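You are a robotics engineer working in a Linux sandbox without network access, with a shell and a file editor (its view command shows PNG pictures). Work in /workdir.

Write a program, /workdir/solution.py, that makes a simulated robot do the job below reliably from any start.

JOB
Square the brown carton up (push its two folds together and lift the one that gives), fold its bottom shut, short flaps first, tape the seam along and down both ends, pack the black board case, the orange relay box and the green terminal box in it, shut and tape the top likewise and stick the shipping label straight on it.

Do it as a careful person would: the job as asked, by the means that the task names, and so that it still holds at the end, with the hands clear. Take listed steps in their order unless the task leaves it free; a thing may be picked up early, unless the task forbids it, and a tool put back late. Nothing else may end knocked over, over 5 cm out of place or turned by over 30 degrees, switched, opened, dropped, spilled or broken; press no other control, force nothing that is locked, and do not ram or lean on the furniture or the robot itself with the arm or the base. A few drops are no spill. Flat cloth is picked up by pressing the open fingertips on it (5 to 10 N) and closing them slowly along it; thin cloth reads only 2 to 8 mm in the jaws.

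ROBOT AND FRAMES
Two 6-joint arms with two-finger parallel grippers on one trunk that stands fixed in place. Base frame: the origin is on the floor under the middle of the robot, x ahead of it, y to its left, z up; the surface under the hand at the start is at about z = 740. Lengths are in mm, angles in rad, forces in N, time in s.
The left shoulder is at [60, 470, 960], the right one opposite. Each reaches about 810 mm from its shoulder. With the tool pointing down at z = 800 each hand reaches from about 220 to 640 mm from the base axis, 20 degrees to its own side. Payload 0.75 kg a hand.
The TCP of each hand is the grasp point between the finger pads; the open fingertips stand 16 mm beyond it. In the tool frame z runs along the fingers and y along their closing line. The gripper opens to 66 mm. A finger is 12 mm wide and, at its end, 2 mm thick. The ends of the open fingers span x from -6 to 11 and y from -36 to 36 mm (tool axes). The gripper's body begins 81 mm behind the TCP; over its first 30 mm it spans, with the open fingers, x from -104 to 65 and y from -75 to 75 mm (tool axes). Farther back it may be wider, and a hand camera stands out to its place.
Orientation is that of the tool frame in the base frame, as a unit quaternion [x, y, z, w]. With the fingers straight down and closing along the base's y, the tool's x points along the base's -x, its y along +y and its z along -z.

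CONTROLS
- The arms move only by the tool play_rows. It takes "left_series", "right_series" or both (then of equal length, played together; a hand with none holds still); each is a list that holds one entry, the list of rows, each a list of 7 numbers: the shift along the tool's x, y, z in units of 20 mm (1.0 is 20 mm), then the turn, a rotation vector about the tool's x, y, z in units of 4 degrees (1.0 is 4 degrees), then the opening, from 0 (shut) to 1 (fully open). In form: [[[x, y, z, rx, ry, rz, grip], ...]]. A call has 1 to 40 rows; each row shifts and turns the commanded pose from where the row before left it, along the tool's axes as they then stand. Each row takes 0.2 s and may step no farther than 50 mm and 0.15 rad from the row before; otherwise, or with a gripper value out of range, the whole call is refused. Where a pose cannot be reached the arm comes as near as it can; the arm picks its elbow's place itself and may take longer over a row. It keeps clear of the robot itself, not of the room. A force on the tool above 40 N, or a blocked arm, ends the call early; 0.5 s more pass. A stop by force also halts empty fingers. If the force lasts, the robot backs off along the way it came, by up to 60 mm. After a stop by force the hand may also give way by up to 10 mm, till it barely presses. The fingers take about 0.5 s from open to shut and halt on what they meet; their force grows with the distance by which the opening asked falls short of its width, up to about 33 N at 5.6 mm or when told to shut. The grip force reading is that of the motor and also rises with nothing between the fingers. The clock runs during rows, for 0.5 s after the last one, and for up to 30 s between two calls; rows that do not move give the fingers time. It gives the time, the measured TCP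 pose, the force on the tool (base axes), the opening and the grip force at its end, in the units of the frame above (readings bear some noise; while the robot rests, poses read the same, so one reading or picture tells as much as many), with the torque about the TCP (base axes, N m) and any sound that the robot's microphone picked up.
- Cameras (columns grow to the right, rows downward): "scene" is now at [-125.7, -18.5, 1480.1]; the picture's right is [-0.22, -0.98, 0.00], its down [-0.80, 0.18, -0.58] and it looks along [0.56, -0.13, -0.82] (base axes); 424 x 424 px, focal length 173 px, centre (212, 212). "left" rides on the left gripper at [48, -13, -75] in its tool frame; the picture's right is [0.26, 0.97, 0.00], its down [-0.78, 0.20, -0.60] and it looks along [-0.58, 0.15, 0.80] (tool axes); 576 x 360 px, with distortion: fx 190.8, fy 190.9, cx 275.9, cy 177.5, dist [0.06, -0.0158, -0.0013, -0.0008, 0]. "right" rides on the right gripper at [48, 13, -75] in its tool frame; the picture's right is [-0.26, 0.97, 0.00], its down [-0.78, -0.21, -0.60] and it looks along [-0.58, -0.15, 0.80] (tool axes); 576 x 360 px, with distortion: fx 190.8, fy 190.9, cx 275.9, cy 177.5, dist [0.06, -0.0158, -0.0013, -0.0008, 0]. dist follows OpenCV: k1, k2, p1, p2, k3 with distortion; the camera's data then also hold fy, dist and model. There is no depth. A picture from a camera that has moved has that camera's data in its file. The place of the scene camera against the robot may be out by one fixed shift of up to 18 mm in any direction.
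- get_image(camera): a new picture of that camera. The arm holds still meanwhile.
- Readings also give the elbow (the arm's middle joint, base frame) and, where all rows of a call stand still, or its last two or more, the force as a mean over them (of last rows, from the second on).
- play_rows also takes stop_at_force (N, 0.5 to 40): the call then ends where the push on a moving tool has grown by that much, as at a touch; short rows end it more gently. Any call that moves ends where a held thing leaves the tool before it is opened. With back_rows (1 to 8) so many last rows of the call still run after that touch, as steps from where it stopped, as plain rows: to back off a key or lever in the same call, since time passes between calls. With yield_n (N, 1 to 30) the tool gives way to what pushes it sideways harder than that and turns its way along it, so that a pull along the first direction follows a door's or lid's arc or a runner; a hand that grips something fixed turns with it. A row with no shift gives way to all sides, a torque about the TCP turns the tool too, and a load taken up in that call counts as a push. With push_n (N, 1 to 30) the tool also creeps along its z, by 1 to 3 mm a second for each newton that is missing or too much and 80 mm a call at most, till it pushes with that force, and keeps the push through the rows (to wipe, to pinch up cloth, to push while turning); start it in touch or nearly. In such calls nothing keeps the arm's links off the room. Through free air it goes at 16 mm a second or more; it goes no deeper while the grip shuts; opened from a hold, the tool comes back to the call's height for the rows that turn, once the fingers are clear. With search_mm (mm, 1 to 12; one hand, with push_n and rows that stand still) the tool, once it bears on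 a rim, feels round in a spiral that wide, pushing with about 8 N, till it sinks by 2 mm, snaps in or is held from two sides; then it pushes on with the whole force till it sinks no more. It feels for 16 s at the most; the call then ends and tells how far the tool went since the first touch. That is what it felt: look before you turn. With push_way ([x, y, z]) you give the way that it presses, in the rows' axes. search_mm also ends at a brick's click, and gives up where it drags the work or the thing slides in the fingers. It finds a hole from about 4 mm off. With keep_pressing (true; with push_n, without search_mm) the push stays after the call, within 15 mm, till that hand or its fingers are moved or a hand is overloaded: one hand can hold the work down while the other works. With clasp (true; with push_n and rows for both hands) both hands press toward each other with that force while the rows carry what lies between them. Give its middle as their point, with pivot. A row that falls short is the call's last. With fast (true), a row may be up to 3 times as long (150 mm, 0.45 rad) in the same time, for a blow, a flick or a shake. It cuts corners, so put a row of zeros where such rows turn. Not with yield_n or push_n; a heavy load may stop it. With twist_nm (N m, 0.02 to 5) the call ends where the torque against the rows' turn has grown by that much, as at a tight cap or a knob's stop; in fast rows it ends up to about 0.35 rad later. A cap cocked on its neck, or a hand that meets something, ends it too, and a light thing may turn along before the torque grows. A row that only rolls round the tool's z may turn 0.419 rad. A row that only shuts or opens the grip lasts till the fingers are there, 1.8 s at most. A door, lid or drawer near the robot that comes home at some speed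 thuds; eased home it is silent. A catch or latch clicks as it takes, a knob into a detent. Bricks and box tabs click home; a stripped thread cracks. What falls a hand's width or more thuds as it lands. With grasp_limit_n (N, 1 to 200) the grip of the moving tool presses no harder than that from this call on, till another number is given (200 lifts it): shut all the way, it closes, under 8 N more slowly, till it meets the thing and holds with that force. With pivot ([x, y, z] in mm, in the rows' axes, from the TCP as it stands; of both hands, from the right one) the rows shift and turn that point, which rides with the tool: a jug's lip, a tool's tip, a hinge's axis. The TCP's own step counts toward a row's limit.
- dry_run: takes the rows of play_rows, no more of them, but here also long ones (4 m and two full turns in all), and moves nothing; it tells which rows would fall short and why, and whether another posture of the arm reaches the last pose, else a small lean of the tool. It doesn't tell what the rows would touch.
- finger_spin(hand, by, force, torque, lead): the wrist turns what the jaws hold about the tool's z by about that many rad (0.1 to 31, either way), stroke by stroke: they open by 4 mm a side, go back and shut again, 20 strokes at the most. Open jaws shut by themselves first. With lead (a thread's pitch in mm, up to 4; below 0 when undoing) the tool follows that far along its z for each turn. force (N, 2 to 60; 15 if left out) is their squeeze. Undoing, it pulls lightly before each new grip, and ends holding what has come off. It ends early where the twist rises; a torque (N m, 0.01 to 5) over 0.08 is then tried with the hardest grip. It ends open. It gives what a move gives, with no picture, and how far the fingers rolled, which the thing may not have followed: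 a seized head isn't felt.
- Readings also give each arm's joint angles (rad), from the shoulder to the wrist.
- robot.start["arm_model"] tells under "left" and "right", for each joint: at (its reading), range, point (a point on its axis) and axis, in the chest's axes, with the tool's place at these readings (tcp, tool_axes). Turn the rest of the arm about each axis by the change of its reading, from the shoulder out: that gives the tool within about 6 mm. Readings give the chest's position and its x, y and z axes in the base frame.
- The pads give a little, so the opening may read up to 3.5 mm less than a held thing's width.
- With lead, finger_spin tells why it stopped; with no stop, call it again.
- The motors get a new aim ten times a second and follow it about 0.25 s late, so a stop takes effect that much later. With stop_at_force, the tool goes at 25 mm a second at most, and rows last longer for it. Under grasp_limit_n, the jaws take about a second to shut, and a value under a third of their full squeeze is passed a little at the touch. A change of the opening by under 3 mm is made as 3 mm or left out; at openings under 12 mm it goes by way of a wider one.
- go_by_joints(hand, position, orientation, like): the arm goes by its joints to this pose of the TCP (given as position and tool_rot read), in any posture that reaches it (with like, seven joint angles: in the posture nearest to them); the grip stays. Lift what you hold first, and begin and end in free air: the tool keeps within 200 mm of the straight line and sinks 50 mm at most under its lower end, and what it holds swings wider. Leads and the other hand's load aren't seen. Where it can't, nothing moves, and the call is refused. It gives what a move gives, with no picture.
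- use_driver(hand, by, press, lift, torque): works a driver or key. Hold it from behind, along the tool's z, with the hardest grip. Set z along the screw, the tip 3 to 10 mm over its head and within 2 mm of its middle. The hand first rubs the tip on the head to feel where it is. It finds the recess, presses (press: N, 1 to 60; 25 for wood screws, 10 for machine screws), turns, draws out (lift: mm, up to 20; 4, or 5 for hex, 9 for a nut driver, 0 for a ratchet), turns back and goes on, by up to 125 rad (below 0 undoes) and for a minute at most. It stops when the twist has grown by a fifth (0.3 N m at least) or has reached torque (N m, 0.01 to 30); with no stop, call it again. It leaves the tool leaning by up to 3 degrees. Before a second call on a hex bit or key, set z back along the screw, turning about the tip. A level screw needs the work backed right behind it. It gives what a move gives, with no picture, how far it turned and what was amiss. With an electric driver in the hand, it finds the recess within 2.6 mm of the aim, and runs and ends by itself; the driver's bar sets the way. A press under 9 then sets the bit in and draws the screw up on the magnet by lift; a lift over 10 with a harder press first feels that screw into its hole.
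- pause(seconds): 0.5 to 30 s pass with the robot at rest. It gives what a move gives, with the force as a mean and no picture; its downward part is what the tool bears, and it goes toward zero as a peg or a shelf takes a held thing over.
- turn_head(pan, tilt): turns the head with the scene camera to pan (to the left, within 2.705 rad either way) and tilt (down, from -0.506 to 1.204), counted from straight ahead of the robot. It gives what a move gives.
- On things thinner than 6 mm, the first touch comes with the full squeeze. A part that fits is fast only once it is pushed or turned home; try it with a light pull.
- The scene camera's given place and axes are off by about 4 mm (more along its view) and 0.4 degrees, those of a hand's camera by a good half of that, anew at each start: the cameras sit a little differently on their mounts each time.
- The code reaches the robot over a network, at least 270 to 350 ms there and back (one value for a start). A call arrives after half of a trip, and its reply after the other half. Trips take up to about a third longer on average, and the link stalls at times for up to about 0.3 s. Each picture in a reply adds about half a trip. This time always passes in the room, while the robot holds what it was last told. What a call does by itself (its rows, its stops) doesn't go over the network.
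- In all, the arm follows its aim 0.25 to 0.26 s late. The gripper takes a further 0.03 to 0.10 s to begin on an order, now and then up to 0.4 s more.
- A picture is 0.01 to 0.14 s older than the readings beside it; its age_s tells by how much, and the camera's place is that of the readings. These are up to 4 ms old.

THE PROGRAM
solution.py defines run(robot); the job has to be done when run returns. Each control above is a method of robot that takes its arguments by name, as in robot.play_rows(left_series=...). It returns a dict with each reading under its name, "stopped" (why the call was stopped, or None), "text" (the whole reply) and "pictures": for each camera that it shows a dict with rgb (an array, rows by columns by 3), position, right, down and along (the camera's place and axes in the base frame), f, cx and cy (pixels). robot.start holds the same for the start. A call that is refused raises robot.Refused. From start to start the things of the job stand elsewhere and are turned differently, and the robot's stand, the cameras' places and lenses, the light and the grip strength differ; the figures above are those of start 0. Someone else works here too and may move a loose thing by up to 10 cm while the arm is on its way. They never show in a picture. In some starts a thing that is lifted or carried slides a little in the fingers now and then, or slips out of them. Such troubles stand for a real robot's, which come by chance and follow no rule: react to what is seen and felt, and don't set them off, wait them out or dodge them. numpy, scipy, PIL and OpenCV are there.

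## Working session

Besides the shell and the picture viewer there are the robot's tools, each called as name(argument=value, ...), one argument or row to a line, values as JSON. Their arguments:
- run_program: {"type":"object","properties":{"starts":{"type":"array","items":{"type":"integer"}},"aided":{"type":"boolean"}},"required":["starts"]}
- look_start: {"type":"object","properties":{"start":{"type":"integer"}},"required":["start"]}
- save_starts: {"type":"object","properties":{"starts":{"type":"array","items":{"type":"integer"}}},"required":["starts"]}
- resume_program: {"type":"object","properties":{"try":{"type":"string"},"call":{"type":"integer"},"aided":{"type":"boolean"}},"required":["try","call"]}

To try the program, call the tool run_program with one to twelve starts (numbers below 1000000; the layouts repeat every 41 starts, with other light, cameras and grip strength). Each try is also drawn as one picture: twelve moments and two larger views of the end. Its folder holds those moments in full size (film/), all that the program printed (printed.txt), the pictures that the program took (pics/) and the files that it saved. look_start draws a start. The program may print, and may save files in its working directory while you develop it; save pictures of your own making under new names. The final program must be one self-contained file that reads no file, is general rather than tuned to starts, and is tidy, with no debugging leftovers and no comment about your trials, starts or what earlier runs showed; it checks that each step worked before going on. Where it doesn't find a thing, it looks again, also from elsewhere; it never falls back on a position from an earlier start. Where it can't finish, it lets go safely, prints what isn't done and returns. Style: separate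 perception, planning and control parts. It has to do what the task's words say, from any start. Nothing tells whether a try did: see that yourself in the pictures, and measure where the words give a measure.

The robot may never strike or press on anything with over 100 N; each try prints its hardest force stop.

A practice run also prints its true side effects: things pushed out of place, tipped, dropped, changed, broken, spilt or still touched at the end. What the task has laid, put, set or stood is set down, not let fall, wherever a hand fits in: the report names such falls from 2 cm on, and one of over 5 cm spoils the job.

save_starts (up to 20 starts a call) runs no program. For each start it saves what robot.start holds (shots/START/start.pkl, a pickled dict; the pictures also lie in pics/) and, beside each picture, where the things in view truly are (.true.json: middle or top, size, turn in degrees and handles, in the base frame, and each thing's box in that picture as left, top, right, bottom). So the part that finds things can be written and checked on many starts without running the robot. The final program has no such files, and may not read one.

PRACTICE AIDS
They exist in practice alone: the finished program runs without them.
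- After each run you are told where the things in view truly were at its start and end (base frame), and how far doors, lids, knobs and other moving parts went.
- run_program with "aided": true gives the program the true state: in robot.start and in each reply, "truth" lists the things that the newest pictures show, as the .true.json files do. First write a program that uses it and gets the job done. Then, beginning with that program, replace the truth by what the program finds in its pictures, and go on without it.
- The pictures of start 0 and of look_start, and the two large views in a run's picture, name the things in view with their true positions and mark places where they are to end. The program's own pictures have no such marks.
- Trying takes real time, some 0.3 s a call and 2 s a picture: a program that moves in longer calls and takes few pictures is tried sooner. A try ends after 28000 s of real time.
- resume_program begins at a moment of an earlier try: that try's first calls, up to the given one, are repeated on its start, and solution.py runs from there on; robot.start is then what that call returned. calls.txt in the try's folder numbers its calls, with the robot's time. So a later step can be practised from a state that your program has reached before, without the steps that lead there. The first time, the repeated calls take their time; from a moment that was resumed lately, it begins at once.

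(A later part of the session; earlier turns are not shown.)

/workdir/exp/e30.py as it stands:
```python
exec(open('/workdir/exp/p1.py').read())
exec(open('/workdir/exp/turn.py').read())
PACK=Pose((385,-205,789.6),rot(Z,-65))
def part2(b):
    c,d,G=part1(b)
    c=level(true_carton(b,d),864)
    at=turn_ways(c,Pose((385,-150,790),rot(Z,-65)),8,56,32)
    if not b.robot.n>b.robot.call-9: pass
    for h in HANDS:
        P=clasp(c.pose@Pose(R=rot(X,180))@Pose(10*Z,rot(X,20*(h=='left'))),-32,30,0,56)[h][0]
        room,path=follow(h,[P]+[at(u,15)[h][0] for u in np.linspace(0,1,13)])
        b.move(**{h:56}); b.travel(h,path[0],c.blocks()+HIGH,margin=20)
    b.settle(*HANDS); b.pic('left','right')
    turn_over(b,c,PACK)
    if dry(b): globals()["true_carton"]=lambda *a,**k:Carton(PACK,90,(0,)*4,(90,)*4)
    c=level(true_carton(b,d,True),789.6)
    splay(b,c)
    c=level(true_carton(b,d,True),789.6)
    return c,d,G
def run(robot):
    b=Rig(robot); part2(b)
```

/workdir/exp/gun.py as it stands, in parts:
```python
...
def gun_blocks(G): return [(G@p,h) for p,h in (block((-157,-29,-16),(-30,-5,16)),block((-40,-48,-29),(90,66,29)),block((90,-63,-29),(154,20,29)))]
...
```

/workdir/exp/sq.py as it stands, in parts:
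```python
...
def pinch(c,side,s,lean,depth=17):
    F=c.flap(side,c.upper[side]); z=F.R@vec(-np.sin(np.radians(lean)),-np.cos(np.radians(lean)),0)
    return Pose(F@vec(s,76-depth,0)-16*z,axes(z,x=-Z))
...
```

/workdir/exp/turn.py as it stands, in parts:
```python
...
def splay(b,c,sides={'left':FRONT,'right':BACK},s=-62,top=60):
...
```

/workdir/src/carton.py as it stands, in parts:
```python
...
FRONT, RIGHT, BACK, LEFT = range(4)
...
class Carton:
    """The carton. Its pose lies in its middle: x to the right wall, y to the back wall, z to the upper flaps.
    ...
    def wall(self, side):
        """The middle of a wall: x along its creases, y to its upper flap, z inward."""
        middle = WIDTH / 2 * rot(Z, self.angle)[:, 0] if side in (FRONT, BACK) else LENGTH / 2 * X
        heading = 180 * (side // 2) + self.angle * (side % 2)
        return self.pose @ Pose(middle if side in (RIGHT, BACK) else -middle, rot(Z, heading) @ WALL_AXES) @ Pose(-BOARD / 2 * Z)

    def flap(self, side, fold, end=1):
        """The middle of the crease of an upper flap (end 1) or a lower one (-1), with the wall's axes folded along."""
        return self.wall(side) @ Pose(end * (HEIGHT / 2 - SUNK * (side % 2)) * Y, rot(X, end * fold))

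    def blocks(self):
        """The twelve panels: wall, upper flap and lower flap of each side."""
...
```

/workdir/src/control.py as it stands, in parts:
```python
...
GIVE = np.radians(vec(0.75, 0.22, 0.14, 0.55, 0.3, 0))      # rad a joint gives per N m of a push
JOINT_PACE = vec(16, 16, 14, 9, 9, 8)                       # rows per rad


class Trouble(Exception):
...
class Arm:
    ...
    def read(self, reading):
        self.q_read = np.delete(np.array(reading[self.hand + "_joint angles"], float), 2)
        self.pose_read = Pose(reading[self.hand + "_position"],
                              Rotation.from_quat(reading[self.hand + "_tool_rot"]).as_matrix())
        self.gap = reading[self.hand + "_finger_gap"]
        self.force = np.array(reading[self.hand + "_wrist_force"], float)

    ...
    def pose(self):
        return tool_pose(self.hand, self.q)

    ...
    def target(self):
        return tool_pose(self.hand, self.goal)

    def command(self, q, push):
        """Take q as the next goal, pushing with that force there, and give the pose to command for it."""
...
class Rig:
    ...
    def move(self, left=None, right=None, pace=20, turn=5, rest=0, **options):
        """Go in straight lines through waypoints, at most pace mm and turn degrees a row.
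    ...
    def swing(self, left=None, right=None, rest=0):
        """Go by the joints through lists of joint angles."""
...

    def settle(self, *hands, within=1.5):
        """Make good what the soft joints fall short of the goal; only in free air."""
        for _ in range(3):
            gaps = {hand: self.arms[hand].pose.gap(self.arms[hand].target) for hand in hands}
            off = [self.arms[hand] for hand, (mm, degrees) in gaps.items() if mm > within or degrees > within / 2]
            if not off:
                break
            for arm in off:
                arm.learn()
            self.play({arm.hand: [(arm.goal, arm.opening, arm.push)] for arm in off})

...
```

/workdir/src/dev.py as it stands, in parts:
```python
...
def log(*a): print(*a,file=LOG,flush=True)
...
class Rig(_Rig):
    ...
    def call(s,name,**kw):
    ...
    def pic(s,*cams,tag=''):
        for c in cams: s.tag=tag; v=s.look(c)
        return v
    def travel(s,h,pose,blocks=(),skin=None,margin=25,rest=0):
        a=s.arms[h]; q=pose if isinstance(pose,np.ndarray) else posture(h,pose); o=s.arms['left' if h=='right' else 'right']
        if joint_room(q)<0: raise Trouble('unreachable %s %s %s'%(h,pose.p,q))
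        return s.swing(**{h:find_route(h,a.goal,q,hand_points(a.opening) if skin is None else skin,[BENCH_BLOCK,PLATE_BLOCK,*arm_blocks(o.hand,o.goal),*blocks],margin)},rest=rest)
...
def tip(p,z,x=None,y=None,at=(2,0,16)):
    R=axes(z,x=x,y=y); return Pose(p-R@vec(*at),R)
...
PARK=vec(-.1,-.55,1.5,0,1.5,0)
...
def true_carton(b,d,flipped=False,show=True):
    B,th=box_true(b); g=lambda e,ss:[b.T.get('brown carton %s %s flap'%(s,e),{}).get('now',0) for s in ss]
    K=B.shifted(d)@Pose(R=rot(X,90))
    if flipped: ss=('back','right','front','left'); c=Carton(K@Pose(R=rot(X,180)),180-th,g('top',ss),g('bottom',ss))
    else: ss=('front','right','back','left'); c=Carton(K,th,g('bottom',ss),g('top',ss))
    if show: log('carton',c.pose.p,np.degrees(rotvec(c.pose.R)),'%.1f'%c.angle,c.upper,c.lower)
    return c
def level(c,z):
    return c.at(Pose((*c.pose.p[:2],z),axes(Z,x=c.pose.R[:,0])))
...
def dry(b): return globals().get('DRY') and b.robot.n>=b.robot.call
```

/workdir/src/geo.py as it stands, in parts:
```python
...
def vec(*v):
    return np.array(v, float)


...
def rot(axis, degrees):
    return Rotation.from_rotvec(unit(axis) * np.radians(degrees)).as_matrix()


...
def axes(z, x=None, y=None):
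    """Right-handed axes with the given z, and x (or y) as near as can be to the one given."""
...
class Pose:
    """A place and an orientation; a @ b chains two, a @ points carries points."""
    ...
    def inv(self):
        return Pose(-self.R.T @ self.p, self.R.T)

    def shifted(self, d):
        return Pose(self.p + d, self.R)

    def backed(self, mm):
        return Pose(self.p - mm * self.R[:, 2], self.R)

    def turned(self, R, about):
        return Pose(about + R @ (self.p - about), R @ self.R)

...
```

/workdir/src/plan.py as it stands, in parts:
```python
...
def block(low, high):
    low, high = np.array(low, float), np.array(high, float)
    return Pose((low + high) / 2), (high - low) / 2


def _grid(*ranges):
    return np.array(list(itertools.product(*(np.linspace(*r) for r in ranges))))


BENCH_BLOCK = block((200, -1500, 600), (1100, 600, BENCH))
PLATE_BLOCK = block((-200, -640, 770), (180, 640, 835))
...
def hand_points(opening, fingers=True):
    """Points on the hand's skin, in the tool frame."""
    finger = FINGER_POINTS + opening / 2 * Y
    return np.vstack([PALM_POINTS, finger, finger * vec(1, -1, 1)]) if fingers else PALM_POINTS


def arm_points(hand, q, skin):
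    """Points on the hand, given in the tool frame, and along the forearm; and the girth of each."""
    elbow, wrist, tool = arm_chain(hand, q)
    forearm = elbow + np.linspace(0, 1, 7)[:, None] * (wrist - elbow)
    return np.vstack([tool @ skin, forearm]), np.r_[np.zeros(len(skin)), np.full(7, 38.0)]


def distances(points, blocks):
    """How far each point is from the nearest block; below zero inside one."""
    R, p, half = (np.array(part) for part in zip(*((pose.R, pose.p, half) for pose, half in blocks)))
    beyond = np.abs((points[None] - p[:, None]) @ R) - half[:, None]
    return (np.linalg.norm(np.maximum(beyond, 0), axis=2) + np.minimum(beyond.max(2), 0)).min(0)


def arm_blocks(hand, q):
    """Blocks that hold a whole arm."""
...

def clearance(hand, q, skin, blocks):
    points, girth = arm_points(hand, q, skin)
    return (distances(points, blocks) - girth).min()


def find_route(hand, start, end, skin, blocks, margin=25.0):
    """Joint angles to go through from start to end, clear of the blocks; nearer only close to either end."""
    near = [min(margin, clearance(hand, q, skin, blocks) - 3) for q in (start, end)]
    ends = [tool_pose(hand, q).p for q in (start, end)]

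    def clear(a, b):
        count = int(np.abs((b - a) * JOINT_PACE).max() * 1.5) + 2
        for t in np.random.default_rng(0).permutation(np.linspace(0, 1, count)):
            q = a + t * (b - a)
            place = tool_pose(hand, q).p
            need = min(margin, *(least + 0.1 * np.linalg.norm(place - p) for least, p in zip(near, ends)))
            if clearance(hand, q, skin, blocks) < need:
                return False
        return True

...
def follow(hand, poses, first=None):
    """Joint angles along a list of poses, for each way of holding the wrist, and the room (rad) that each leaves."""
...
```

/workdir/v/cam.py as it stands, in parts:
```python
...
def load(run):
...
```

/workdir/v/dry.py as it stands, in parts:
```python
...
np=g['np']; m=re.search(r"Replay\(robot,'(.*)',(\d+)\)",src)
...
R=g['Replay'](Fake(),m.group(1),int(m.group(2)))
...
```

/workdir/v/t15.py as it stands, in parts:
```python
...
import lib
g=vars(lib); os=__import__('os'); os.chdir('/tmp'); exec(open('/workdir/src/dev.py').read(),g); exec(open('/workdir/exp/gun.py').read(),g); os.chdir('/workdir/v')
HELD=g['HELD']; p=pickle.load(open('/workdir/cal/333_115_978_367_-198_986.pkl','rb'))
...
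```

resume_program(
  try="045_start17",
  call=152,
  aided=true,
)

```text
start 17: the program crashed; ended at 425 s after 15 calls; force stops 0; side effects: sp carton right is still touched; sp carton left top is still touched; picture: runs/050_start17/film.png
truly, at the start (base frame, mm): brown carton middle [425.0, -135.0, 742.0], turned -90.0 degrees; black board case middle [479.0, 236.0, 753.0], turned 173.0 degrees; brown carton inside top [383.0, -135.0, 818.0], turned -90.0 degrees; orange relay box middle [367.0, 69.0, 757.0], turned 174.0 degrees; green terminal box middle [341.0, 196.0, 755.0], turned 75.0 degrees; shipping label middle [535.0, 110.0, 815.0], turned -90.0 degrees; brown carton back bottom flap middle [339.0, -285.0, 751.0], turned to 0.0 degrees (shut 90.0, open 0.0); brown carton front bottom flap middle [339.0, -135.0, 742.0], turned to 0.0 degrees (shut 90.0, open 0.0); brown carton back wall middle [425.0, -285.0, 751.0], turned to 178.0 degrees (shut 90.0, open 0.0); brown carton left bottom flap middle [343.0, -100.0, 748.0], turned to 0.0 degrees (shut 90.0, open 0.0); brown carton left wall middle [425.0, -100.0, 748.0], turned to 2.0 degrees (shut 90.0, open 0.0); brown carton back top flap middle [511.0, -285.0, 751.0], turned to 0.0 degrees (shut 90.0, open 0.0); brown carton front top flap middle [511.0, -135.0, 742.0], turned to 0.0 degrees (shut 90.0, open 0.0); brown carton left top flap middle [507.0, -100.0, 748.0], turned to 0.0 degrees (shut 90.0, open 0.0); label feeder middle [561.0, 110.0, 777.0], turned -90.0 degrees; blue tape gun middle [449.0, -533.0, 769.0], turned 5.0 degrees
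truly, at the end (base frame, mm): brown carton middle [478.0, -213.0, 790.0], turned -69.0 degrees; black board case middle [479.0, 236.0, 753.0], turned 173.0 degrees; orange relay box middle [369.0, 71.0, 757.0], turned 174.0 degrees; green terminal box middle [341.0, 196.0, 755.0], turned 75.0 degrees; shipping label middle [535.0, 110.0, 815.0], turned -90.0 degrees; brown carton left top flap middle [369.0, -144.0, 872.0], turned to 9.5 degrees (shut 90.0, open 0.0); brown carton right wall middle [448.0, -347.0, 790.0], turned to 88.3 degrees (shut 90.0, open 0.0); brown carton right top flap middle [448.0, -347.0, 872.0], turned to -0.0 degrees (shut 90.0, open 0.0); brown carton left wall middle [366.0, -139.0, 790.0], turned to 88.3 degrees (shut 90.0, open 0.0); brown carton right bottom flap middle [433.0, -312.0, 746.0], turned to 89.7 degrees (shut 90.0, open 0.0); brown carton back top flap middle [337.0, -273.0, 876.0], turned to 1.0 degrees (shut 90.0, open 0.0); brown carton front top flap middle [478.0, -213.0, 876.0], turned to -0.2 degrees (shut 90.0, open 0.0); brown carton back wall middle [336.0, -273.0, 790.0], turned to 91.7 degrees (shut 90.0, open 0.0); brown carton front bottom flap middle [442.0, -227.0, 742.0], turned to 90.0 degrees (shut 90.0, open 0.0); blue tape gun middle [449.0, -534.0, 769.0], turned 6.0 degrees; label feeder middle [561.0, 110.0, 777.0], turned -90.0 degrees
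truly, parts that move: brown carton back bottom flap turns from 90 (shut) to 0 (open) degrees: 0 at the start, 0 to 90.1 on the way, 90 at the end; brown carton front bottom flap turns from 90 (shut) to 0 (open) degrees: 0 at the start, 0 to 90.1 on the way, 90 at the end; brown carton back wall turns from 90 (shut) to 0 (open) degrees: 178 at the start, 91.7 to 178 on the way, 91.7 at the end; brown carton left bottom flap turns from 90 (shut) to 0 (open) degrees: 0 at the start, 0 to 89.8 on the way, 89.7 at the end; brown carton left wall turns from 90 (shut) to 0 (open) degrees: 2 at the start, 2 to 88.3 on the way, 88.3 at the end; brown carton back top flap turns from 90 (shut) to 0 (open) degrees: 0 at the start, 0 to 2 on the way, 1 at the end; brown carton front top flap turns from 90 (shut) to 0 (open) degrees: 0 at the start, -0.3 to 0 on the way, -0.2 at the end; brown carton left top flap turns from 90 (shut) to 0 (open) degrees: 0 at the start, 0 to 9.5 on the way, 9.5 at the end
Traceback (most recent call last):
  File "solution.py", line 947, in run
    def run(robot): _run(Replay(robot,'045_start17',152))
                    ~~~~^^^^^^^^^^^^^^^^^^^^^^^^^^^^^^^^^
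  File "solution.py", line 944, in run
    b=Rig(robot); part2(b)
                  ~~~~~^^^
  File "solution.py", line 940, in part2
    splay(b,c)
    ~~~~~^^^^^
  File "<string>", line 22, in splay
  File "solution.py", line 857, in travel
    return s.swing(**{h:find_route(h,a.goal,q,hand_points(a.opening) if skin is None else skin,[BENCH_BLOCK,PLATE_BLOCK,*arm_blocks(o.hand,o.goal),*blocks],margin)},rest=rest)
           ~~~~~~~^^^^^^^^^^^^^^^^^^^^^^^^^^^^^^^^^^^^^^^^^^^^^^^^^^^^^^^^^^^^^^^^^^^^^^^^^^^^^^^^^^^^^^^^^^^^^^^^^^^^^^^^^^^^^^^^^^^^^^^^^^^^^^^^^^^^^^^^^^^^^^^^^^^^^^^^^^^^^
  File "solution.py", line 370, in swing
    return self.play({hand: path + path[-1:] * (length - len(path)) for hand, path in paths.items()}, rest)
           ~~~~~~~~~^^^^^^^^^^^^^^^^^^^^^^^^^^^^^^^^^^^^^^^^^^^^^^^^^^^^^^^^^^^^^^^^^^^^^^^^^^^^^^^^^^^^^^^
  File "solution.py", line 849, in play
    if not ok and s.strict and 'stop_at_force' not in k and s.n>s.robot.call: raise Trouble('stopped')
                                                                              ^^^^^^^^^^^^^^^^^^^^^^^^
<run_path>.Trouble: stopped
```

```bash
cd /workdir && ./lg 153 | grep -v pic | sed 's/array//g; s/g6[0-9.]* //g' | tail -40; python3 v/show.py last 3 .8 -5:
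```

```text
22:32:15
runs/050_start17
#153 L(320 -22 849) e(-3 -1 0)1 F(-3 6 5) R(434 -290 849) e(1 0 1)1 F(-8 0 4) 
#154 L(327 -34 848) e(-2 1 -0)1 F(-4 8 4) R(429 -278 849) e(2 -1 1)1 F(9 -2 -9) |carton (307 -187 864) y-67 t90 
#155 L(326 -36 849) e(-2 -1 1)1 F(-7 14 4) R(429 -278 850) e(2 -1 1)1 F(4 -9 -4) 
#156 L(326 -36 863) e(-2 -1 -0)1 F(0 0 -10) R(429 -278 864) e(2 -1 0)1 F(13 -8 -8) |carton (307 -188 879) y-67 t90 
#158 L(337 -45 887) e(-3 -1 -0)1 F(-8 17 6) R(443 -284 887) e(2 -1 1)1 F(-3 -9 4) |carton (330 -192 844) y-66 t45 
#159 L(335 -59 834) e(-6 -3 -0)1 F(-9 16 8) R(447 -294 836) e(1 -0 3)1 F(-4 -9 7) |carton (378 -186 758) y-65 t2 
#160 L(339 -69 851) e(1 3 -3)1 F(-4 10 -9) R(445 -306 855) e(1 1 2)1 F(12 -10 -7) |carton (432 -174 785) y-67 t46 
#161 L(333 -86 818) e(3 2 1)1 F(-8 19 5) R(441 -322 818) e(1 1 1)1 F(12 -8 -6) |carton (460 -174 797) y-67 t90 
#162 L(334 -88 810) e(4 -0 7)1 F(-9 23 12) R(443 -323 807) e(3 -1 5)1 F(-2 -10 10) |carton (461 -175 790) y-67 t90 
#163 L(332 -89 807) e(2 -1 4)1 F(-4 8 6) R(443 -324 804) e(3 -2 1)1 F(1 -1 4) |carton (461 -177 790) y-67 t90 
#164 L(317 -63 829) e(-1 -2 2)1 F(4 -10 -9) R(453 -349 827) e(1 0 0)0 F(0 1 -7) 
carton [ 389.9 -206. 790. ] [ -0. 0. -67.] 91.7 [ 1. -0. -0.2 0. ] [90. 89.7 90. 89.7]
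left 0.23606136838622663 [63.2 41.3 63.2 33.2 30.5 58. ] [70.4 46.5 66.9 33.8 19.3 59.9]
#166 L(316 -63 831) e(-1 -3 4)1 F(4 -6 -8) 
#167 L(353 -129 875) e(36 32 -72)42 F(-2 1 -5) LT=10 |carton (478 -213 790) y-69 t90 left hand out of reach, approached as far as the arm can: row 17 (row 17: the arm can
           ~~~~~~~~~^^^^^^^^^^^^^^^^^^^^^^^^^^^^^^^^^^^^^^^^^^^^^^^^^^^^^^^^^^^^^^^^^^^^^^^^^^^^^^^^^^^^^^^
  File "solution.py", line 849, in play
    if not ok and s.strict and 'stop_at_force' not in k and s.n>s.robot.call: raise Trouble('stopped')
                                                                              ^^^^^^^^^^^^^^^^^^^^^^^^
<run_path>.Trouble: stopped
last 25
```

```bash
cd /workdir && cat > v/calls.py <<'E'
import sys,pickle,glob
def calls(run):
    f=open(sorted(glob.glob('/workdir/runs/%s*/calls.pkl'%run))[-1],'rb'); o=[]
    try:
        while 1: o.append(pickle.load(f))
    except EOFError: return o
if __name__=='__main__':
    import numpy as np
    o=calls(sys.argv[1])
    for i in sys.argv[2:]:
        n,k,r=o[int(i)]; print(i,n,{a:np.shape(v) or v for a,v in k.items()},[l for l in r['text'].split('\n') if not l.startswith(('left_','right_','chest','head'))]); print({h:np.degrees(np.delete(r[h+'_joint angles'],2)).round() for h in('left','right') if h+'_joint angles' in r})
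E
python3 v/calls.py 050 166 167
```

```text
166 play_rows {'left_series': (1, 1, 7)} ['time_s: 420.1', "left joints allow a turn about the tool's z of: [1.396, -3.316]"]
{'left': array([ 66.,  43., 107.,   8., -48., -23.]), 'right': array([  -8.,   52.,   85.,   58.,  100., -143.])}
167 play_rows {'left_series': (1, 28, 7)} ['time_s: 424.4', "left hand out of reach, approached as far as the arm can: row 17 (row 17: the arm can't take that pose from this posture; short by 7.0 mm and 0.07 rad)", "left joints allow a turn about the tool's z of: [4.363, -5.061]"]
{'left': array([64., 42., 80., 31., -1., 21.]), 'right': array([  -9.,   52.,   84.,   58.,  100., -142.])}
```

```bash
cd /workdir && python3 - <<'E'
s=open('src/control.py').read()
s=s.replace('''    def settle(self''','''    def cross(self, hand, way):
        """Go by the joints through a list of joint angles; past a straight wrist, which rows cannot pass, by go_by_joints."""
        arm, ahead = self.arms[hand], []
        for a, b in zip([arm.goal] + way, way):
            bends = vec(a[4], b[4]) - arm.zero[4]
            if bends.max() > -STRAIGHT and bends.min() < STRAIGHT:
                enter, leave = np.sort(np.clip((vec(-STRAIGHT, STRAIGHT) - bends[0]) / (bends[1] - bends[0] + 1e-9), 0, 1))
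                ahead += [a + enter * (b - a)] * (enter > 0)
                if ahead and not self.swing(**{hand: ahead}):
                    return False
                q = a + leave * (b - a)
                arm.aim = arm.command(q, np.zeros(3))
                self.call("go_by_joints", hand=hand, position=arm.aim.p.tolist(), like=np.insert(q - arm.zero, 2, 0).tolist(),
                          orientation=Rotation.from_matrix(arm.aim.R).as_quat().tolist())
                ahead = [b] * (leave < 1)
            else:
                ahead.append(b)
        return not ahead or self.swing(**{hand: ahead})

    def settle(self''')
s=s.replace("# rows per rad\n","# rows per rad\nSTRAIGHT = 0.2                                              # rad within which the wrist counts as straight\n")
s=s.replace("* (enter > 0)","* int(enter > 0)").replace("* (leave < 1)","* int(leave < 1)")
open('src/control.py','w').write(s)
s=open('src/dev.py').read()
s=s.replace("        return s.swing(**{h:find_route(h,a.goal,q,hand_points(a.opening) if skin is None else skin,[BENCH_BLOCK,PLATE_BLOCK,*arm_blocks(o.hand,o.goal),*blocks],margin)},rest=rest)",
"        way=find_route(h,a.goal,q,hand_points(a.opening) if skin is None else skin,[BENCH_BLOCK,PLATE_BLOCK,*arm_blocks(o.hand,o.goal),*blocks],margin)\n        return s.swing(**{h:way},rest=rest) if s.n<152 else s.cross(h,way)")
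open('src/dev.py','w').write(s)
E
./mk exp/e30.py 050_start17 166 && timeout 250 python3 v/dry.py 2>&1| tail -3
```

```text
22:32:53
carton [ 389.9 -206.   790. ] [ -0.   0. -67.] 91.7 [ 1.  -0.  -0.2  0. ] [90.  89.7 90.  89.7]

carton [ 389.9 -206.   790. ] [ -0.   0. -67.] 91.7 [ 1.  -0.  -0.2  0. ] [90.  89.7 90.  89.7]
```

```bash
cd /workdir && sed -i "s/    if dry(b): globals()\[\"true_carton\"\]=lambda \*a,\*\*k:Carton(PACK/    if dry(b) and b.robot.call<160: globals()[\"true_carton\"]=lambda *a,**k:Carton(PACK/" exp/e30.py && ./mk exp/e30.py 050_start17 166 && timeout 250 python3 v/dry.py 1 2>&1| tail -22 | cut -c1-100
```

```text
22:33:06
#166 L(316 -63 831) e(-1 -3 4)1 F(4 -6 -8)  
#167 L(352 -117 857) e(0 0 0)0 F(4 -6 -8)   
#168 L(340 -146 899) e(0 0 0)0 F(4 -6 -8)   
#169 L(317 -161 946) e(0 0 0)0 F(4 -6 -8)   
right 0.6194078276975857 [36.1 13.9 98.6 26.4 45.9  2.3] [34.4 30.8 85.4 28.8 43.4 -2.1]
#170 R(452 -350 827) e(0 0 0)0 F(2 -1 -7)   
#171 R(415 -132 950) e(0 0 0)0 F(2 -1 -7)   
#172 L(317 -161 906) e(0 0 0)0 F(4 -6 -8) R(415 -132 910) e(0 0 0)0 F(2 -1 -7)   
#173 pic scene 
#174 L(282 -177 903) e(0 0 0)0 F(4 -6 -8) R(450 -116 906) e(0 0 0)0 F(2 -1 -7)   
#175 L(263 -185 889) e(0 0 0)0 F(4 -6 -8) R(469 -107 892) e(0 0 0)0 F(2 -1 -7)   
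#176 L(255 -188 879) e(0 0 0)0 F(4 -6 -8) R(478 -104 883) e(0 0 0)0 F(2 -1 -7)   
#177 pic scene 
#178 L(290 -173 906) e(0 0 0)0 F(4 -6 -8) R(442 -120 909) e(0 0 0)0 F(2 -1 -7)   
#179 L(290 -173 956) e(0 0 0)0 F(4 -6 -8) R(442 -120 959) e(0 0 0)0 F(2 -1 -7)   
#180 pic scene 
carton [ 389.9 -206.   790. ] [ -0.   0. -67.] 91.7 [ 1.  -0.  -0.2  0. ] [90.  89.7 90.  89.7]

carton [ 389.9 -206.   790. ] [ -0.   0. -67.] 91.7 [ 1.  -0.  -0.2  0. ] [90.  89.7 90.  89.7]
```

resume_program(
  try="050_start17",
  call=166,
  aided=true,
)

```text
start 17: the program ran to its end; ended at 459 s after 17 calls; force stops 0; side effects: none; picture: runs/051_start17/film.png
truly, at the start (base frame, mm): brown carton middle [425.0, -135.0, 742.0], turned -90.0 degrees; black board case middle [479.0, 236.0, 753.0], turned 173.0 degrees; brown carton inside top [383.0, -135.0, 818.0], turned -90.0 degrees; orange relay box middle [367.0, 69.0, 757.0], turned 174.0 degrees; green terminal box middle [341.0, 196.0, 755.0], turned 75.0 degrees; shipping label middle [535.0, 110.0, 815.0], turned -90.0 degrees; brown carton back bottom flap middle [339.0, -285.0, 751.0], turned to 0.0 degrees (shut 90.0, open 0.0); brown carton front bottom flap middle [339.0, -135.0, 742.0], turned to 0.0 degrees (shut 90.0, open 0.0); brown carton back wall middle [425.0, -285.0, 751.0], turned to 178.0 degrees (shut 90.0, open 0.0); brown carton left bottom flap middle [343.0, -100.0, 748.0], turned to 0.0 degrees (shut 90.0, open 0.0); brown carton left wall middle [425.0, -100.0, 748.0], turned to 2.0 degrees (shut 90.0, open 0.0); brown carton back top flap middle [511.0, -285.0, 751.0], turned to 0.0 degrees (shut 90.0, open 0.0); brown carton front top flap middle [511.0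, -135.0, 742.0], turned to 0.0 degrees (shut 90.0, open 0.0); brown carton left top flap middle [507.0, -100.0, 748.0], turned to 0.0 degrees (shut 90.0, open 0.0); label feeder middle [561.0, 110.0, 777.0], turned -90.0 degrees; blue tape gun middle [449.0, -533.0, 769.0], turned 5.0 degrees
truly, at the end (base frame, mm): brown carton middle [341.0, -67.0, 790.0], turned -21.0 degrees; black board case middle [479.0, 236.0, 753.0], turned 173.0 degrees; brown carton inside top [313.0, -139.0, 748.0], turned -21.0 degrees; orange relay box middle [369.0, 71.0, 757.0], turned 174.0 degrees; green terminal box middle [341.0, 196.0, 755.0], turned 75.0 degrees; shipping label middle [535.0, 110.0, 815.0], turned -90.0 degrees; brown carton back top flap middle [288.0, -213.0, 876.0], turned to -1.4 degrees (shut 90.0, open 0.0); brown carton right top flap middle [434.0, -186.0, 869.0], turned to -24.4 degrees (shut 90.0, open 0.0); brown carton left top flap middle [210.0, -99.0, 872.0], turned to -1.4 degrees (shut 90.0, open 0.0); brown carton front top flap middle [341.0, -66.0, 876.0], turned to -1.5 degrees (shut 90.0, open 0.0); brown carton back wall middle [289.0, -212.0, 790.0], turned to 91.7 degrees (shut 90.0, open 0.0); brown carton right wall middle [419.0, -181.0, 790.0], turned to 88.3 degrees (shut 90.0, open 0.0); brown carton left wall middle [211.0, -99.0, 790.0], turned to 88.3 degrees (shut 90.0, open 0.0); brown carton back bottom flap middle [303.0, -177.0, 742.0], turned to 89.9 degrees (shut 90.0, open 0.0); brown carton right bottom flap middle [383.0, -168.0, 746.0], turned to 89.7 degrees (shut 90.0, open 0.0); brown carton front bottom flap middle [327.0, -103.0, 742.0], turned to 89.9 degrees (shut 90.0, open 0.0)
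truly, parts that move: brown carton back bottom flap turns from 90 (shut) to 0 (open) degrees: 0 at the start, 0 to 90.1 on the way, 89.9 at the end; brown carton front bottom flap turns from 90 (shut) to 0 (open) degrees: 0 at the start, 0 to 90.1 on the way, 89.9 at the end; brown carton back wall turns from 90 (shut) to 0 (open) degrees: 178 at the start, 91.7 to 178 on the way, 91.7 at the end; brown carton left bottom flap turns from 90 (shut) to 0 (open) degrees: 0 at the start, 0 to 89.8 on the way, 89.7 at the end; brown carton left wall turns from 90 (shut) to 0 (open) degrees: 2 at the start, 2 to 88.3 on the way, 88.3 at the end; brown carton back top flap turns from 90 (shut) to 0 (open) degrees: 0 at the start, -8.9 to 2 on the way, -1.4 at the end; brown carton front top flap turns from 90 (shut) to 0 (open) degrees: 0 at the start, -1.5 to 0 on the way, -1.5 at the end; brown carton left top flap turns from 90 (shut) to 0 (open) degrees: 0 at the start, -12.7 to 12.1 on the way, -1.4 at the end
```

```bash
cd /workdir && ./lg 166 | grep -v pic | sed 's/array//g; s/g6[0-9.]* //g' | tail -40; python3 v/show.py last 3 .8 -3:
```

```text
22:35:06
runs/051_start17
#166 L(316 -63 831) e(-1 -3 4)1 F(4 -6 -8) 
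#167 L(354 -116 857) e(2 1 1)0 F(-1 0 -7) |carton (474 -207 790) y-68 t90 
#168 L(346 -141 898) e(5 5 -1)1 F(-2 2 -5) LT=12 |carton (478 -213 790) y-69 t90 
#169 L(323 -156 946) e(6 5 -1)1 F(1 -0 -6) LT=-0 |carton (467 -204 790) y-66 t90 
right 0.6194078276975857 [36.1 13.9 98.6 26.4 45.9 2.3] [34.4 30.8 85.4 28.8 43.4 -2.1]
#170 R(455 -352 830) e(3 -2 3)1 F(3 -0 -5) 
#171 R(416 -134 952) e(1 -2 2)0 F(8 5 -2) |carton (381 -35 790) y-45 t90 
#172 L(325 -156 905) e(8 5 -1)1 F(2 -2 4) R(416 -132 914) e(1 -0 4)1 F(0 -0 4) 
#173 L(317 -160 904) e(1 0 -2)0 F(-5 9 2) R(416 -133 910) e(1 -1 -0)0 F(-1 -2 4) 
#174 L(316 -161 908) e(-1 -1 1)0 F(0 -2 -7) BT=1 |carton (381 -37 790) y-45 t90 
#175 L(316 -162 909) e(-1 -1 3)0 F(8 -16 -4) 
#177 L(256 -185 906) e(-25 -8 3)2 F(-0 10 10) R(459 -121 909) e(9 -5 3)1 F(-11 -6 4) BT=-9 LT=-9 RT=-14 |carton (354 -70 790) y-24 t90 
#178 L(248 -186 877) e(-15 -1 -12)2 F(4 1 6) R(475 -113 890) e(5 -5 -2)1 F(-9 -6 5) BT=-4 LT=-13 RT=-40 |carton (338 -71 790) y-17 t90 
#179 L(248 -188 871) e(-8 0 -8)3 F(3 2 9) R(481 -108 878) e(4 -4 -5)1 F(-8 -6 4) LT=-10 RT=-51 |carton (334 -71 790) y-16 t90 
#181 L(289 -173 907) e(-1 -0 1)0 F(0 -3 -4) R(443 -121 910) e(1 -1 1)0 F(11 7 -2) BT=-1 LT=-1 RT=-24 |carton (341 -67 790) y-21 t90 
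#182 L(290 -172 956) e(-0 1 -0)0 F(-0 -3 -7) R(443 -121 959) e(1 -1 0)0 F(1 2 -6) 
carton [ 314. -136.3 790. ] [ -0. 0. -21.2] 91.7 [ -1.4 -24.4 -1.5 -1.4] [89.9 89.7 89.9 89.7]
last 28
```

```bash
cd /workdir && python3 - <<'E'
s=open('src/plan.py').read()
s=s.replace('''"""How far each point is from the nearest block; below zero inside one."""''','''"""How far each point is from each block; below zero inside it."""''')
s=s.replace("np.minimum(beyond.max(2), 0)).min(0)","np.minimum(beyond.max(2), 0))").replace("return (np.linalg.norm(np.maximum(beyond, 0), axis=2) + np.minimum(beyond.max(2), 0))","return np.linalg.norm(np.maximum(beyond, 0), axis=2) + np.minimum(beyond.max(2), 0)")
s=s.replace('''def clearance(hand, q, skin, blocks):
    points, girth = arm_points(hand, q, skin)
    return (distances(points, blocks) - girth).min()''','''def clearances(hand, q, skin, blocks):
    points, girth = arm_points(hand, q, skin)
    return (distances(points, blocks) - girth).min(1)


def clearance(hand, q, skin, blocks):
    return clearances(hand, q, skin, blocks).min()''')
s=s.replace("    near = [min(margin, clearance(hand, q, skin, blocks) - 3) for q in (start, end)]","    if OLD_ROUTE(): near = [min(margin, clearance(hand, q, skin, blocks) - 3) for q in (start, end)]\n    else: near = [clearances(hand, q, skin, blocks) - 3 for q in (start, end)]")
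s=s.replace('''            need = min(margin, *(least + 0.1 * np.linalg.norm(place - p) for least, p in zip(near, ends)))
            if clearance(hand, q, skin, blocks) < need:''','''            need = np.minimum(margin, np.minimum(*(least + 0.1 * np.linalg.norm(place - p) for least, p in zip(near, ends))))
            if (clearances(hand, q, skin, blocks) < need).any():''')
open('src/plan.py','w').write(s)
s=open('src/dev.py').read()
s=s.replace("        way=find_route","        globals()['OLD_ROUTE']=lambda:s.n<152\n        way=find_route")
open('src/dev.py','w').write(s)
E
./mk exp/e30.py 050_start17 166 && timeout 250 python3 v/dry.py 1 2>&1| tail -20 | cut -c1-50 | head -9
```

```text
22:35:26
#166 L(316 -63 831) e(-1 -3 4)1 F(4 -6 -8)  
#167 L(341 -62 896) e(0 0 0)0 F(4 -6 -8)   
#168 L(329 -47 951) e(0 0 0)0 F(4 -6 -8)   
#169 L(329 -48 951) e(0 0 0)0 F(4 -6 -8)   
#170 L(317 -161 946) e(0 0 0)0 F(4 -6 -8)   
right 0.6194078276975857 [36.1 13.9 98.6 26.4 45.9
#171 R(452 -350 827) e(0 0 0)0 F(2 -1 -7)   
#172 R(415 -132 950) e(0 0 0)0 F(2 -1 -7)   
#173 L(317 -161 906) e(0 0 0)0 F(4 -6 -8) R(415 -1
```

resume_program(
  try="050_start17",
  call=166,
  aided=true,
)

```text
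start 17: the program ran to its end; ended at 462 s after 18 calls; force stops 0; side effects: none; picture: runs/052_start17/film.png
truly, at the start (base frame, mm): brown carton middle [425.0, -135.0, 742.0], turned -90.0 degrees; black board case middle [479.0, 236.0, 753.0], turned 173.0 degrees; brown carton inside top [383.0, -135.0, 818.0], turned -90.0 degrees; orange relay box middle [367.0, 69.0, 757.0], turned 174.0 degrees; green terminal box middle [341.0, 196.0, 755.0], turned 75.0 degrees; shipping label middle [535.0, 110.0, 815.0], turned -90.0 degrees; brown carton back bottom flap middle [339.0, -285.0, 751.0], turned to 0.0 degrees (shut 90.0, open 0.0); brown carton front bottom flap middle [339.0, -135.0, 742.0], turned to 0.0 degrees (shut 90.0, open 0.0); brown carton back wall middle [425.0, -285.0, 751.0], turned to 178.0 degrees (shut 90.0, open 0.0); brown carton left bottom flap middle [343.0, -100.0, 748.0], turned to 0.0 degrees (shut 90.0, open 0.0); brown carton left wall middle [425.0, -100.0, 748.0], turned to 2.0 degrees (shut 90.0, open 0.0); brown carton back top flap middle [511.0, -285.0, 751.0], turned to 0.0 degrees (shut 90.0, open 0.0); brown carton front top flap middle [511.0, -135.0, 742.0], turned to 0.0 degrees (shut 90.0, open 0.0); brown carton left top flap middle [507.0, -100.0, 748.0], turned to 0.0 degrees (shut 90.0, open 0.0); label feeder middle [561.0, 110.0, 777.0], turned -90.0 degrees; blue tape gun middle [449.0, -533.0, 769.0], turned 5.0 degrees
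truly, at the end (base frame, mm): brown carton middle [442.0, -172.0, 790.0], turned -68.0 degrees; black board case middle [479.0, 236.0, 753.0], turned 173.0 degrees; orange relay box middle [369.0, 71.0, 757.0], turned 174.0 degrees; green terminal box middle [341.0, 196.0, 755.0], turned 75.0 degrees; shipping label middle [535.0, 110.0, 815.0], turned -90.0 degrees; brown carton back top flap middle [295.0, -236.0, 876.0], turned to -10.0 degrees (shut 90.0, open 0.0); brown carton front top flap middle [461.0, -165.0, 870.0], turned to -31.8 degrees (shut 90.0, open 0.0); brown carton left top flap middle [330.0, -98.0, 872.0], turned to -1.5 degrees (shut 90.0, open 0.0); brown carton back wall middle [301.0, -233.0, 790.0], turned to 91.7 degrees (shut 90.0, open 0.0); brown carton left wall middle [330.0, -99.0, 790.0], turned to 88.3 degrees (shut 90.0, open 0.0); brown carton right top flap middle [413.0, -307.0, 872.0], turned to -0.0 degrees (shut 90.0, open 0.0); brown carton left bottom flap middle [345.0, -134.0, 746.0], turned to 89.7 degrees (shut 90.0, open 0.0); brown carton front bottom flap middle [406.0, -186.0, 742.0], turned to 89.9 degrees (shut 90.0, open 0.0); brown carton right wall middle [413.0, -307.0, 790.0], turned to 88.3 degrees (shut 90.0, open 0.0); brown carton right bottom flap middle [397.0, -272.0, 746.0], turned to 89.7 degrees (shut 90.0, open 0.0); label feeder middle [561.0, 110.0, 777.0], turned -90.0 degrees
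truly, parts that move: brown carton back bottom flap turns from 90 (shut) to 0 (open) degrees: 0 at the start, 0 to 0 on the way, 0 at the end; brown carton front bottom flap turns from 90 (shut) to 0 (open) degrees: 0 at the start, 0 to 90 on the way, 89.9 at the end; brown carton back wall turns from 90 (shut) to 0 (open) degrees: 178 at the start, 91.7 to 178 on the way, 91.7 at the end; brown carton left bottom flap turns from 90 (shut) to 0 (open) degrees: 0 at the start, 0 to 89.7 on the way, 89.7 at the end; brown carton left wall turns from 90 (shut) to 0 (open) degrees: 2 at the start, 2 to 88.3 on the way, 88.3 at the end; brown carton back top flap turns from 90 (shut) to 0 (open) degrees: 0 at the start, -23.4 to 1 on the way, -10 at the end; brown carton front top flap turns from 90 (shut) to 0 (open) degrees: 0 at the start, -63.8 to 0 on the way, -31.8 at the end; brown carton left top flap turns from 90 (shut) to 0 (open) degrees: 0 at the start, -7.6 to 0 on the way, -1.5 at the end
```

```bash
cd /workdir && ./lg 166 | grep -v pic | sed 's/array//g; s/g6[0-9.]* //g' | tail -40; python3 v/show.py last 3 .8 -3:
```

```text
22:37:03
runs/052_start17
#166 L(316 -63 831) e(-1 -3 4)1 F(4 -6 -8) 
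#167 L(342 -62 898) e(2 -0 2)0 F(-1 -1 -7) 
#168 L(335 -42 949) e(6 5 -2)1 F(-1 -1 -7) 
#169 L(335 -42 950) e(6 6 -0)1 F(-1 2 -2) 
#170 L(325 -156 944) e(8 5 -3)1 F(-9 14 0) 
right 0.6194078276975857 [36.1 13.9 98.6 26.4 45.9 2.3] [34.4 30.8 85.4 28.8 43.4 -2.1]
#171 R(455 -350 831) e(3 -1 4)1 F(1 1 -4) 
#172 R(417 -133 954) e(2 -1 4)1 F(10 6 -1) 
#173 L(323 -157 906) e(6 4 -0)1 F(-1 1 4) R(417 -132 914) e(2 0 4)1 F(0 1 4) 
#174 L(322 -159 905) e(5 2 -1)1 F(-7 13 2) R(414 -132 910) e(-1 0 -0)0 F(0 1 3) 
#175 L(313 -162 908) e(-4 -2 1)0 F(9 -17 -4) 
#176 L(314 -160 906) e(-3 0 0)1 F(-8 12 3) R(416 -131 911) e(0 1 1)0 F(-4 -3 0) 
#178 L(286 -175 904) e(5 2 1)0 F(6 7 8) R(453 -119 906) e(3 -3 -0)0 F(-14 -7 2) BT=-18 FT=-26 |carton (459 -169 790) y-64 t90 
#179 L(285 -181 899) e(22 4 10)2 F(8 5 14) R(471 -109 891) e(2 -2 -2)0 F(-12 -5 4) BT=-22 FT=-50 LT=-6 
#180 L(285 -182 896) e(30 6 16)3 F(9 2 20) R(478 -105 880) e(1 -1 -3)1 F(-9 -6 6) FT=-64 LT=-8 
#182 L(289 -172 904) e(-1 1 -2)1 F(0 -4 -7) R(444 -120 910) e(2 -0 1)0 F(10 6 -3) BT=-10 FT=-32 LT=-2 |carton (442 -172 790) y-68 t90 
#183 L(291 -171 953) e(1 2 -3)1 F(0 -3 -7) R(443 -119 960) e(1 0 1)0 F(6 4 -4) 
carton [ 370.2 -199.5 790. ] [ -0. 0. -68.3] 91.7 [-10. -0. -31.8 -1.5] [90. 89.7 89.9 89.7]
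last 28
```

```bash
cd /workdir && cat > exp/pack.py <<'E'
BOXES={'black board case':(120,54,26),'orange relay box':(82,50,34),'green terminal box':(72,46,30)}
def true_box(b,n,d): t=b.T[n]; return Pose(vec(*t['centre'][:2],t['foot_top_z'][0])+d,rot(Z,t['yaw']))
def box_block(B,size): return B@Pose(size[2]/2*Z),vec(*size)/2
def others(b,d,skip=None):
    t=b.T['label feeder']
    return [box_block(true_box(b,n,d),s) for n,s in BOXES.items() if n!=skip]+[box_block(true_box(b,'label feeder',d),t['size']),block((620,-500,700),(900,100,1010))]+gun_blocks(Pose(b.T['blue tape gun']['centre'],rot(Z,b.T['blue tape gun']['yaw'])).shifted(d))
def grasp(end,tilt,camera,offset,up=12):
    dd=end*X; return tip(-dd*offset+up*Z,-Z*np.cos(np.radians(tilt))-dd*np.sin(np.radians(tilt)),x=camera*dd)
def hold_back(b,c,blocks,s=-30,lean=25):
    P=pinch(c,BACK,s*(c.flap(BACK,0).R[:,0]@c.pose.R[:,0]),lean*(c.flap(BACK,0).R[:,0]@c.pose.R[:,0]))
    room,path=follow('right',[P.shifted(45*Z),P]); log('hold',room,np.degrees(path[0]))
    b.move(right=30); b.travel('right',path[0],blocks,margin=20); b.settle('right'); b.move(right=P,pace=8); b.move(right=0,rest=3)
    return c.pose.inv()@P
def splay1(b,c,blocks,s=-45,top=60):
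    n=c.wall(FRONT).R[:,2]; u=c.pose.R[:,0]; R=axes(-n*np.tan(np.radians(5))+u*np.tan(np.radians(46))-Z,x=-n)
    def P(f,M=1,off=0):
        F=c.flap(FRONT,f); k=R.T@-F.R[:,2]; at=F@vec(s*(F.R[:,0]@u),62,1.6+off)
        return Pose(at-R@vec(2+6*np.tanh(4*k[0]),2*np.tanh(4*k[1]),16),R),-F.R[:,2]*M*.52/62*1000*np.clip(-f/12,0,1)
    room,path=follow('left',[P(0,0,18)[0].shifted(40*Z),P(0)[0],P(-top)[0]]); log('splay',room,np.degrees(path[0]),np.degrees(path[-1]))
    b.move(left=0); b.travel('left',path[0],blocks,margin=20); b.settle('left'); b.move(left=P(0,0,18),pace=10)
    for fs in ((0,-12,-24),(-36,-48),(-top,)): w=[P(f) for f in fs]; b.move(left=w,right=[-f*vec(1,1,0)-6*Z for _,f in w],pace=6)
    b.pic('scene'); w=[P(f,M) for f,M in ((-50,.4),(-35,0),(-15,0))]; b.move(left=w,right=[-f*vec(1,1,0) for _,f in w],pace=6)
    b.move(left=b.left.target.shifted(50*Z))
def pick(b,h,P,w,blocks):
    room,path=follow(h,[P.shifted(60*Z),P]); b.move(**{h:66}); b.travel(h,path[0],blocks,margin=20); b.settle(h); b.pic(h)
    b.move(**{h:P.shifted(28*Z)},pace=10); b.settle(h); b.move(**{h:P},pace=6); b.move(**{h:0},rest=2); b.move(**{h:(P.shifted(45*Z),1.5*Z)},pace=10)
def held_skin(g,size): p,h=box_block(g.inv(),size); return np.vstack([hand_points(size[1]),p@(h*_grid((-1,1,5),(-1,1,3),(-1,1,2)))])
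SHARED=Pose((335,-35,740),rot(Z,155))
def hand_over(b,n,d,c):
    size=BOXES[n]; B=true_box(b,n,d); blocks=c.blocks()+others(b,d,n); best=(-9,)
    for end,tilt,cam,off in itertools.product((1,-1),(15,25,35,45),(1,-1),(0,-12)):
        g=grasp(end,tilt,cam,off,9); S=SHARED@Pose(R=rot(Z,90-90*end)); r1,p1=follow('left',[(B@g).shifted(60*Z),B@g]); r2,p2=follow('left',[(S@g).shifted(60*Z),S@g])
        if min(r1,r2)<.1: continue
        cl=min(clearance('left',p[-1],hand_points(66,False),blocks+[BENCH_BLOCK]) for p in (p1,p2))
        score=min(min(r1,r2,.4)*100,cl*2,np.degrees(min(p1[-1][2],p2[-1][2]))-45)-tilt*.2+off*.2-10*(p1[0][4]<0)-10*(p2[0][4]<0)
        if score>best[0]: best=(score,g,S,p2[0],(end,tilt,cam,off))
    _,g,S,q,what=best; log(n,best[0],what)
    pick(b,'left',B@g,size[1],blocks+[box_block(B,size)])
    b.travel('left',q,blocks,held_skin(g,size),margin=15); b.move(left=(S@g).shifted(12*Z),pace=10); b.settle('left'); b.move(left=S@g,pace=4); b.move(left=(66,0*Z),rest=2); b.move(left=(S@g).shifted(60*Z))
    b.travel('left',PARK,blocks); b.pic('scene'); log(b.T[n])
    return S
def pack(b,n,d,c,x,lean,S=None):
    size=BOXES[n]; B=S if dry(b) else true_box(b,n,d); blocks=c.blocks()+others(b,d,n); off=size[0]/2-16
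    end=1 if B.R[0,0]>0 else -1; g=grasp(end,22,1,off)
    pick(b,'right',B@g,size[1],blocks+[box_block(B,size)])
    floor=c.pose@Pose((0,0,-43.2))
    def at(x,lean,up):
        Q=Pose((0,-47+off,0),rot(Z,90*end)); T=(Q@g)@vec(2,0,16); Q=Q.turned(rot(Y,-lean),T); low=min((Q@(vec(*size)*vec(a,k,0)/2))[2] for a in (1,-1) for k in (1,-1))
        return floor@Q.shifted(vec(x,0,up-low))@g
    way=[at(0,0,190),at(0,0,45),at(x*.5,lean*.8,25),at(x,lean,10),at(x,lean,2)]
    room,path=follow('right',way); log('pack',room,np.degrees(path[0]),np.degrees(path[-1]),[round(clearance('right',q,hand_points(size[1]),c.blocks())) for q in path])
    b.travel('right',path[0],blocks,held_skin(g,size),margin=20); b.move(right=1.5*Z); b.settle('right'); b.pic('right')
    b.move(right=way[1],pace=10); b.pic('right'); b.move(right=way[2:4],pace=6,turn=3); b.move(right=way[4],pace=4); b.move(right=(min(66,size[1]+12),0*Z),rest=3)
    b.move(right=way[4].backed(28),pace=6); b.move(right=[way[1],way[0]],pace=12); b.pic('right'); log(b.T[n],c.pose.inv()@(vec(*b.T[n]['centre'])+d))
E
cat > exp/e31.py <<'E'
s=open('/workdir/exp/e30.py').read(); exec(s[:s.index("    splay(b,c)")]+"    return c,d,G\n")
exec(open('/workdir/exp/pack.py').read())
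WORK=Pose((380,-155,789.6),rot(Z,-65)); PACK2=Pose((380,-250,789.6),rot(Z,-70))
def part3(b):
    c,d,G=part2(b)
    for a in b.arms.values(): a.trim[:]=0
    def tc(P,up=(0,0,0,0)): return Carton(P,90,up,(90,)*4) if dry(b) else level(true_carton(b,d,True),789.6)
    b.move(left=b.left.target.shifted(vec(-30,60,60)))
    g=hold_back(b,c,c.blocks()+others(b,d)); b.move(right=WORK@g,pace=8); b.pic('scene'); c=tc(WORK)
    splay1(b,c,c.blocks()+others(b,d)); b.travel('left',PARK,c.blocks()+others(b,d))
    b.move(right=PACK2@g,pace=8,turn=2); b.move(right=30,rest=2); b.move(right=b.right.target.shifted(50*Z)); b.pic('scene'); c=tc(PACK2,(-32,0,0,0))
    for n,x,lean in zip(BOXES,(-66,66,0),(-22,22,0)):
        S=hand_over(b,n,d,c); pack(b,n,d,c,x,lean,S); c=tc(PACK2,(-32,0,0,0))
    return c,d,G
def run(robot):
    b=Rig(robot); part3(b)
E
./mk exp/e31.py 050_start17 165 && timeout 250 python3 v/dry.py 2>&1| tail -22 | cut -c1-170; sed -i 's/l\[:110\]/l[:170]/' v/dry.py
```

```text
22:39:31
hold 0.690835144080056 [ 29.5  28.   73.5  25.5  77.  -89.4]
splay 0.2264669690390115 [66.1 33.6 73.5  5.9 27.  85.6] [ 74.3  40.4  75.2 -10.2  18.7 106.1]
black board case 22.374595146141978 (1, 15, -1, -12)
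{'name': 'black board case', 'centre': [479.0, 236.0, 753.0], 'size': [120.0, 54.0, 26.0], 'yaw': 173.0, 'tilt
pack -0.0005415110677273738 [  33.4   14.4   92.4 -175.   -94.6   12.9] [  32.2   33.5  104.2 -152.3  -64.    

pack -0.0005415110677273738 [  33.4   14.4   92.4 -175.   -94.6   12.9] [  32.2   33.5  104.2 -152.3
Traceback (most recent call last):
  File "/workdir/v/dry.py", line 21, in <module>
    try: g['_run'](R)
         ~~~~~~~~~^^^
  File "solution.py", line 966, in run
    b=Rig(robot); part3(b)
                  ~~~~~^^^
  File "solution.py", line 963, in part3
    S=hand_over(b,n,d,c); pack(b,n,d,c,x,lean,S); c=tc(PACK2,(-32,0,0,0))
                          ~~~~^^^^^^^^^^^^^^^^^^
  File "<string>", line 52, in pack
  File "solution.py", line 881, in travel
    if joint_room(q)<0: raise Trouble('unreachable %s %s %s'%(h,pose.p,q))
                                                                ^^^^^^
AttributeError: 'numpy.ndarray' object has no attribute 'p'
```

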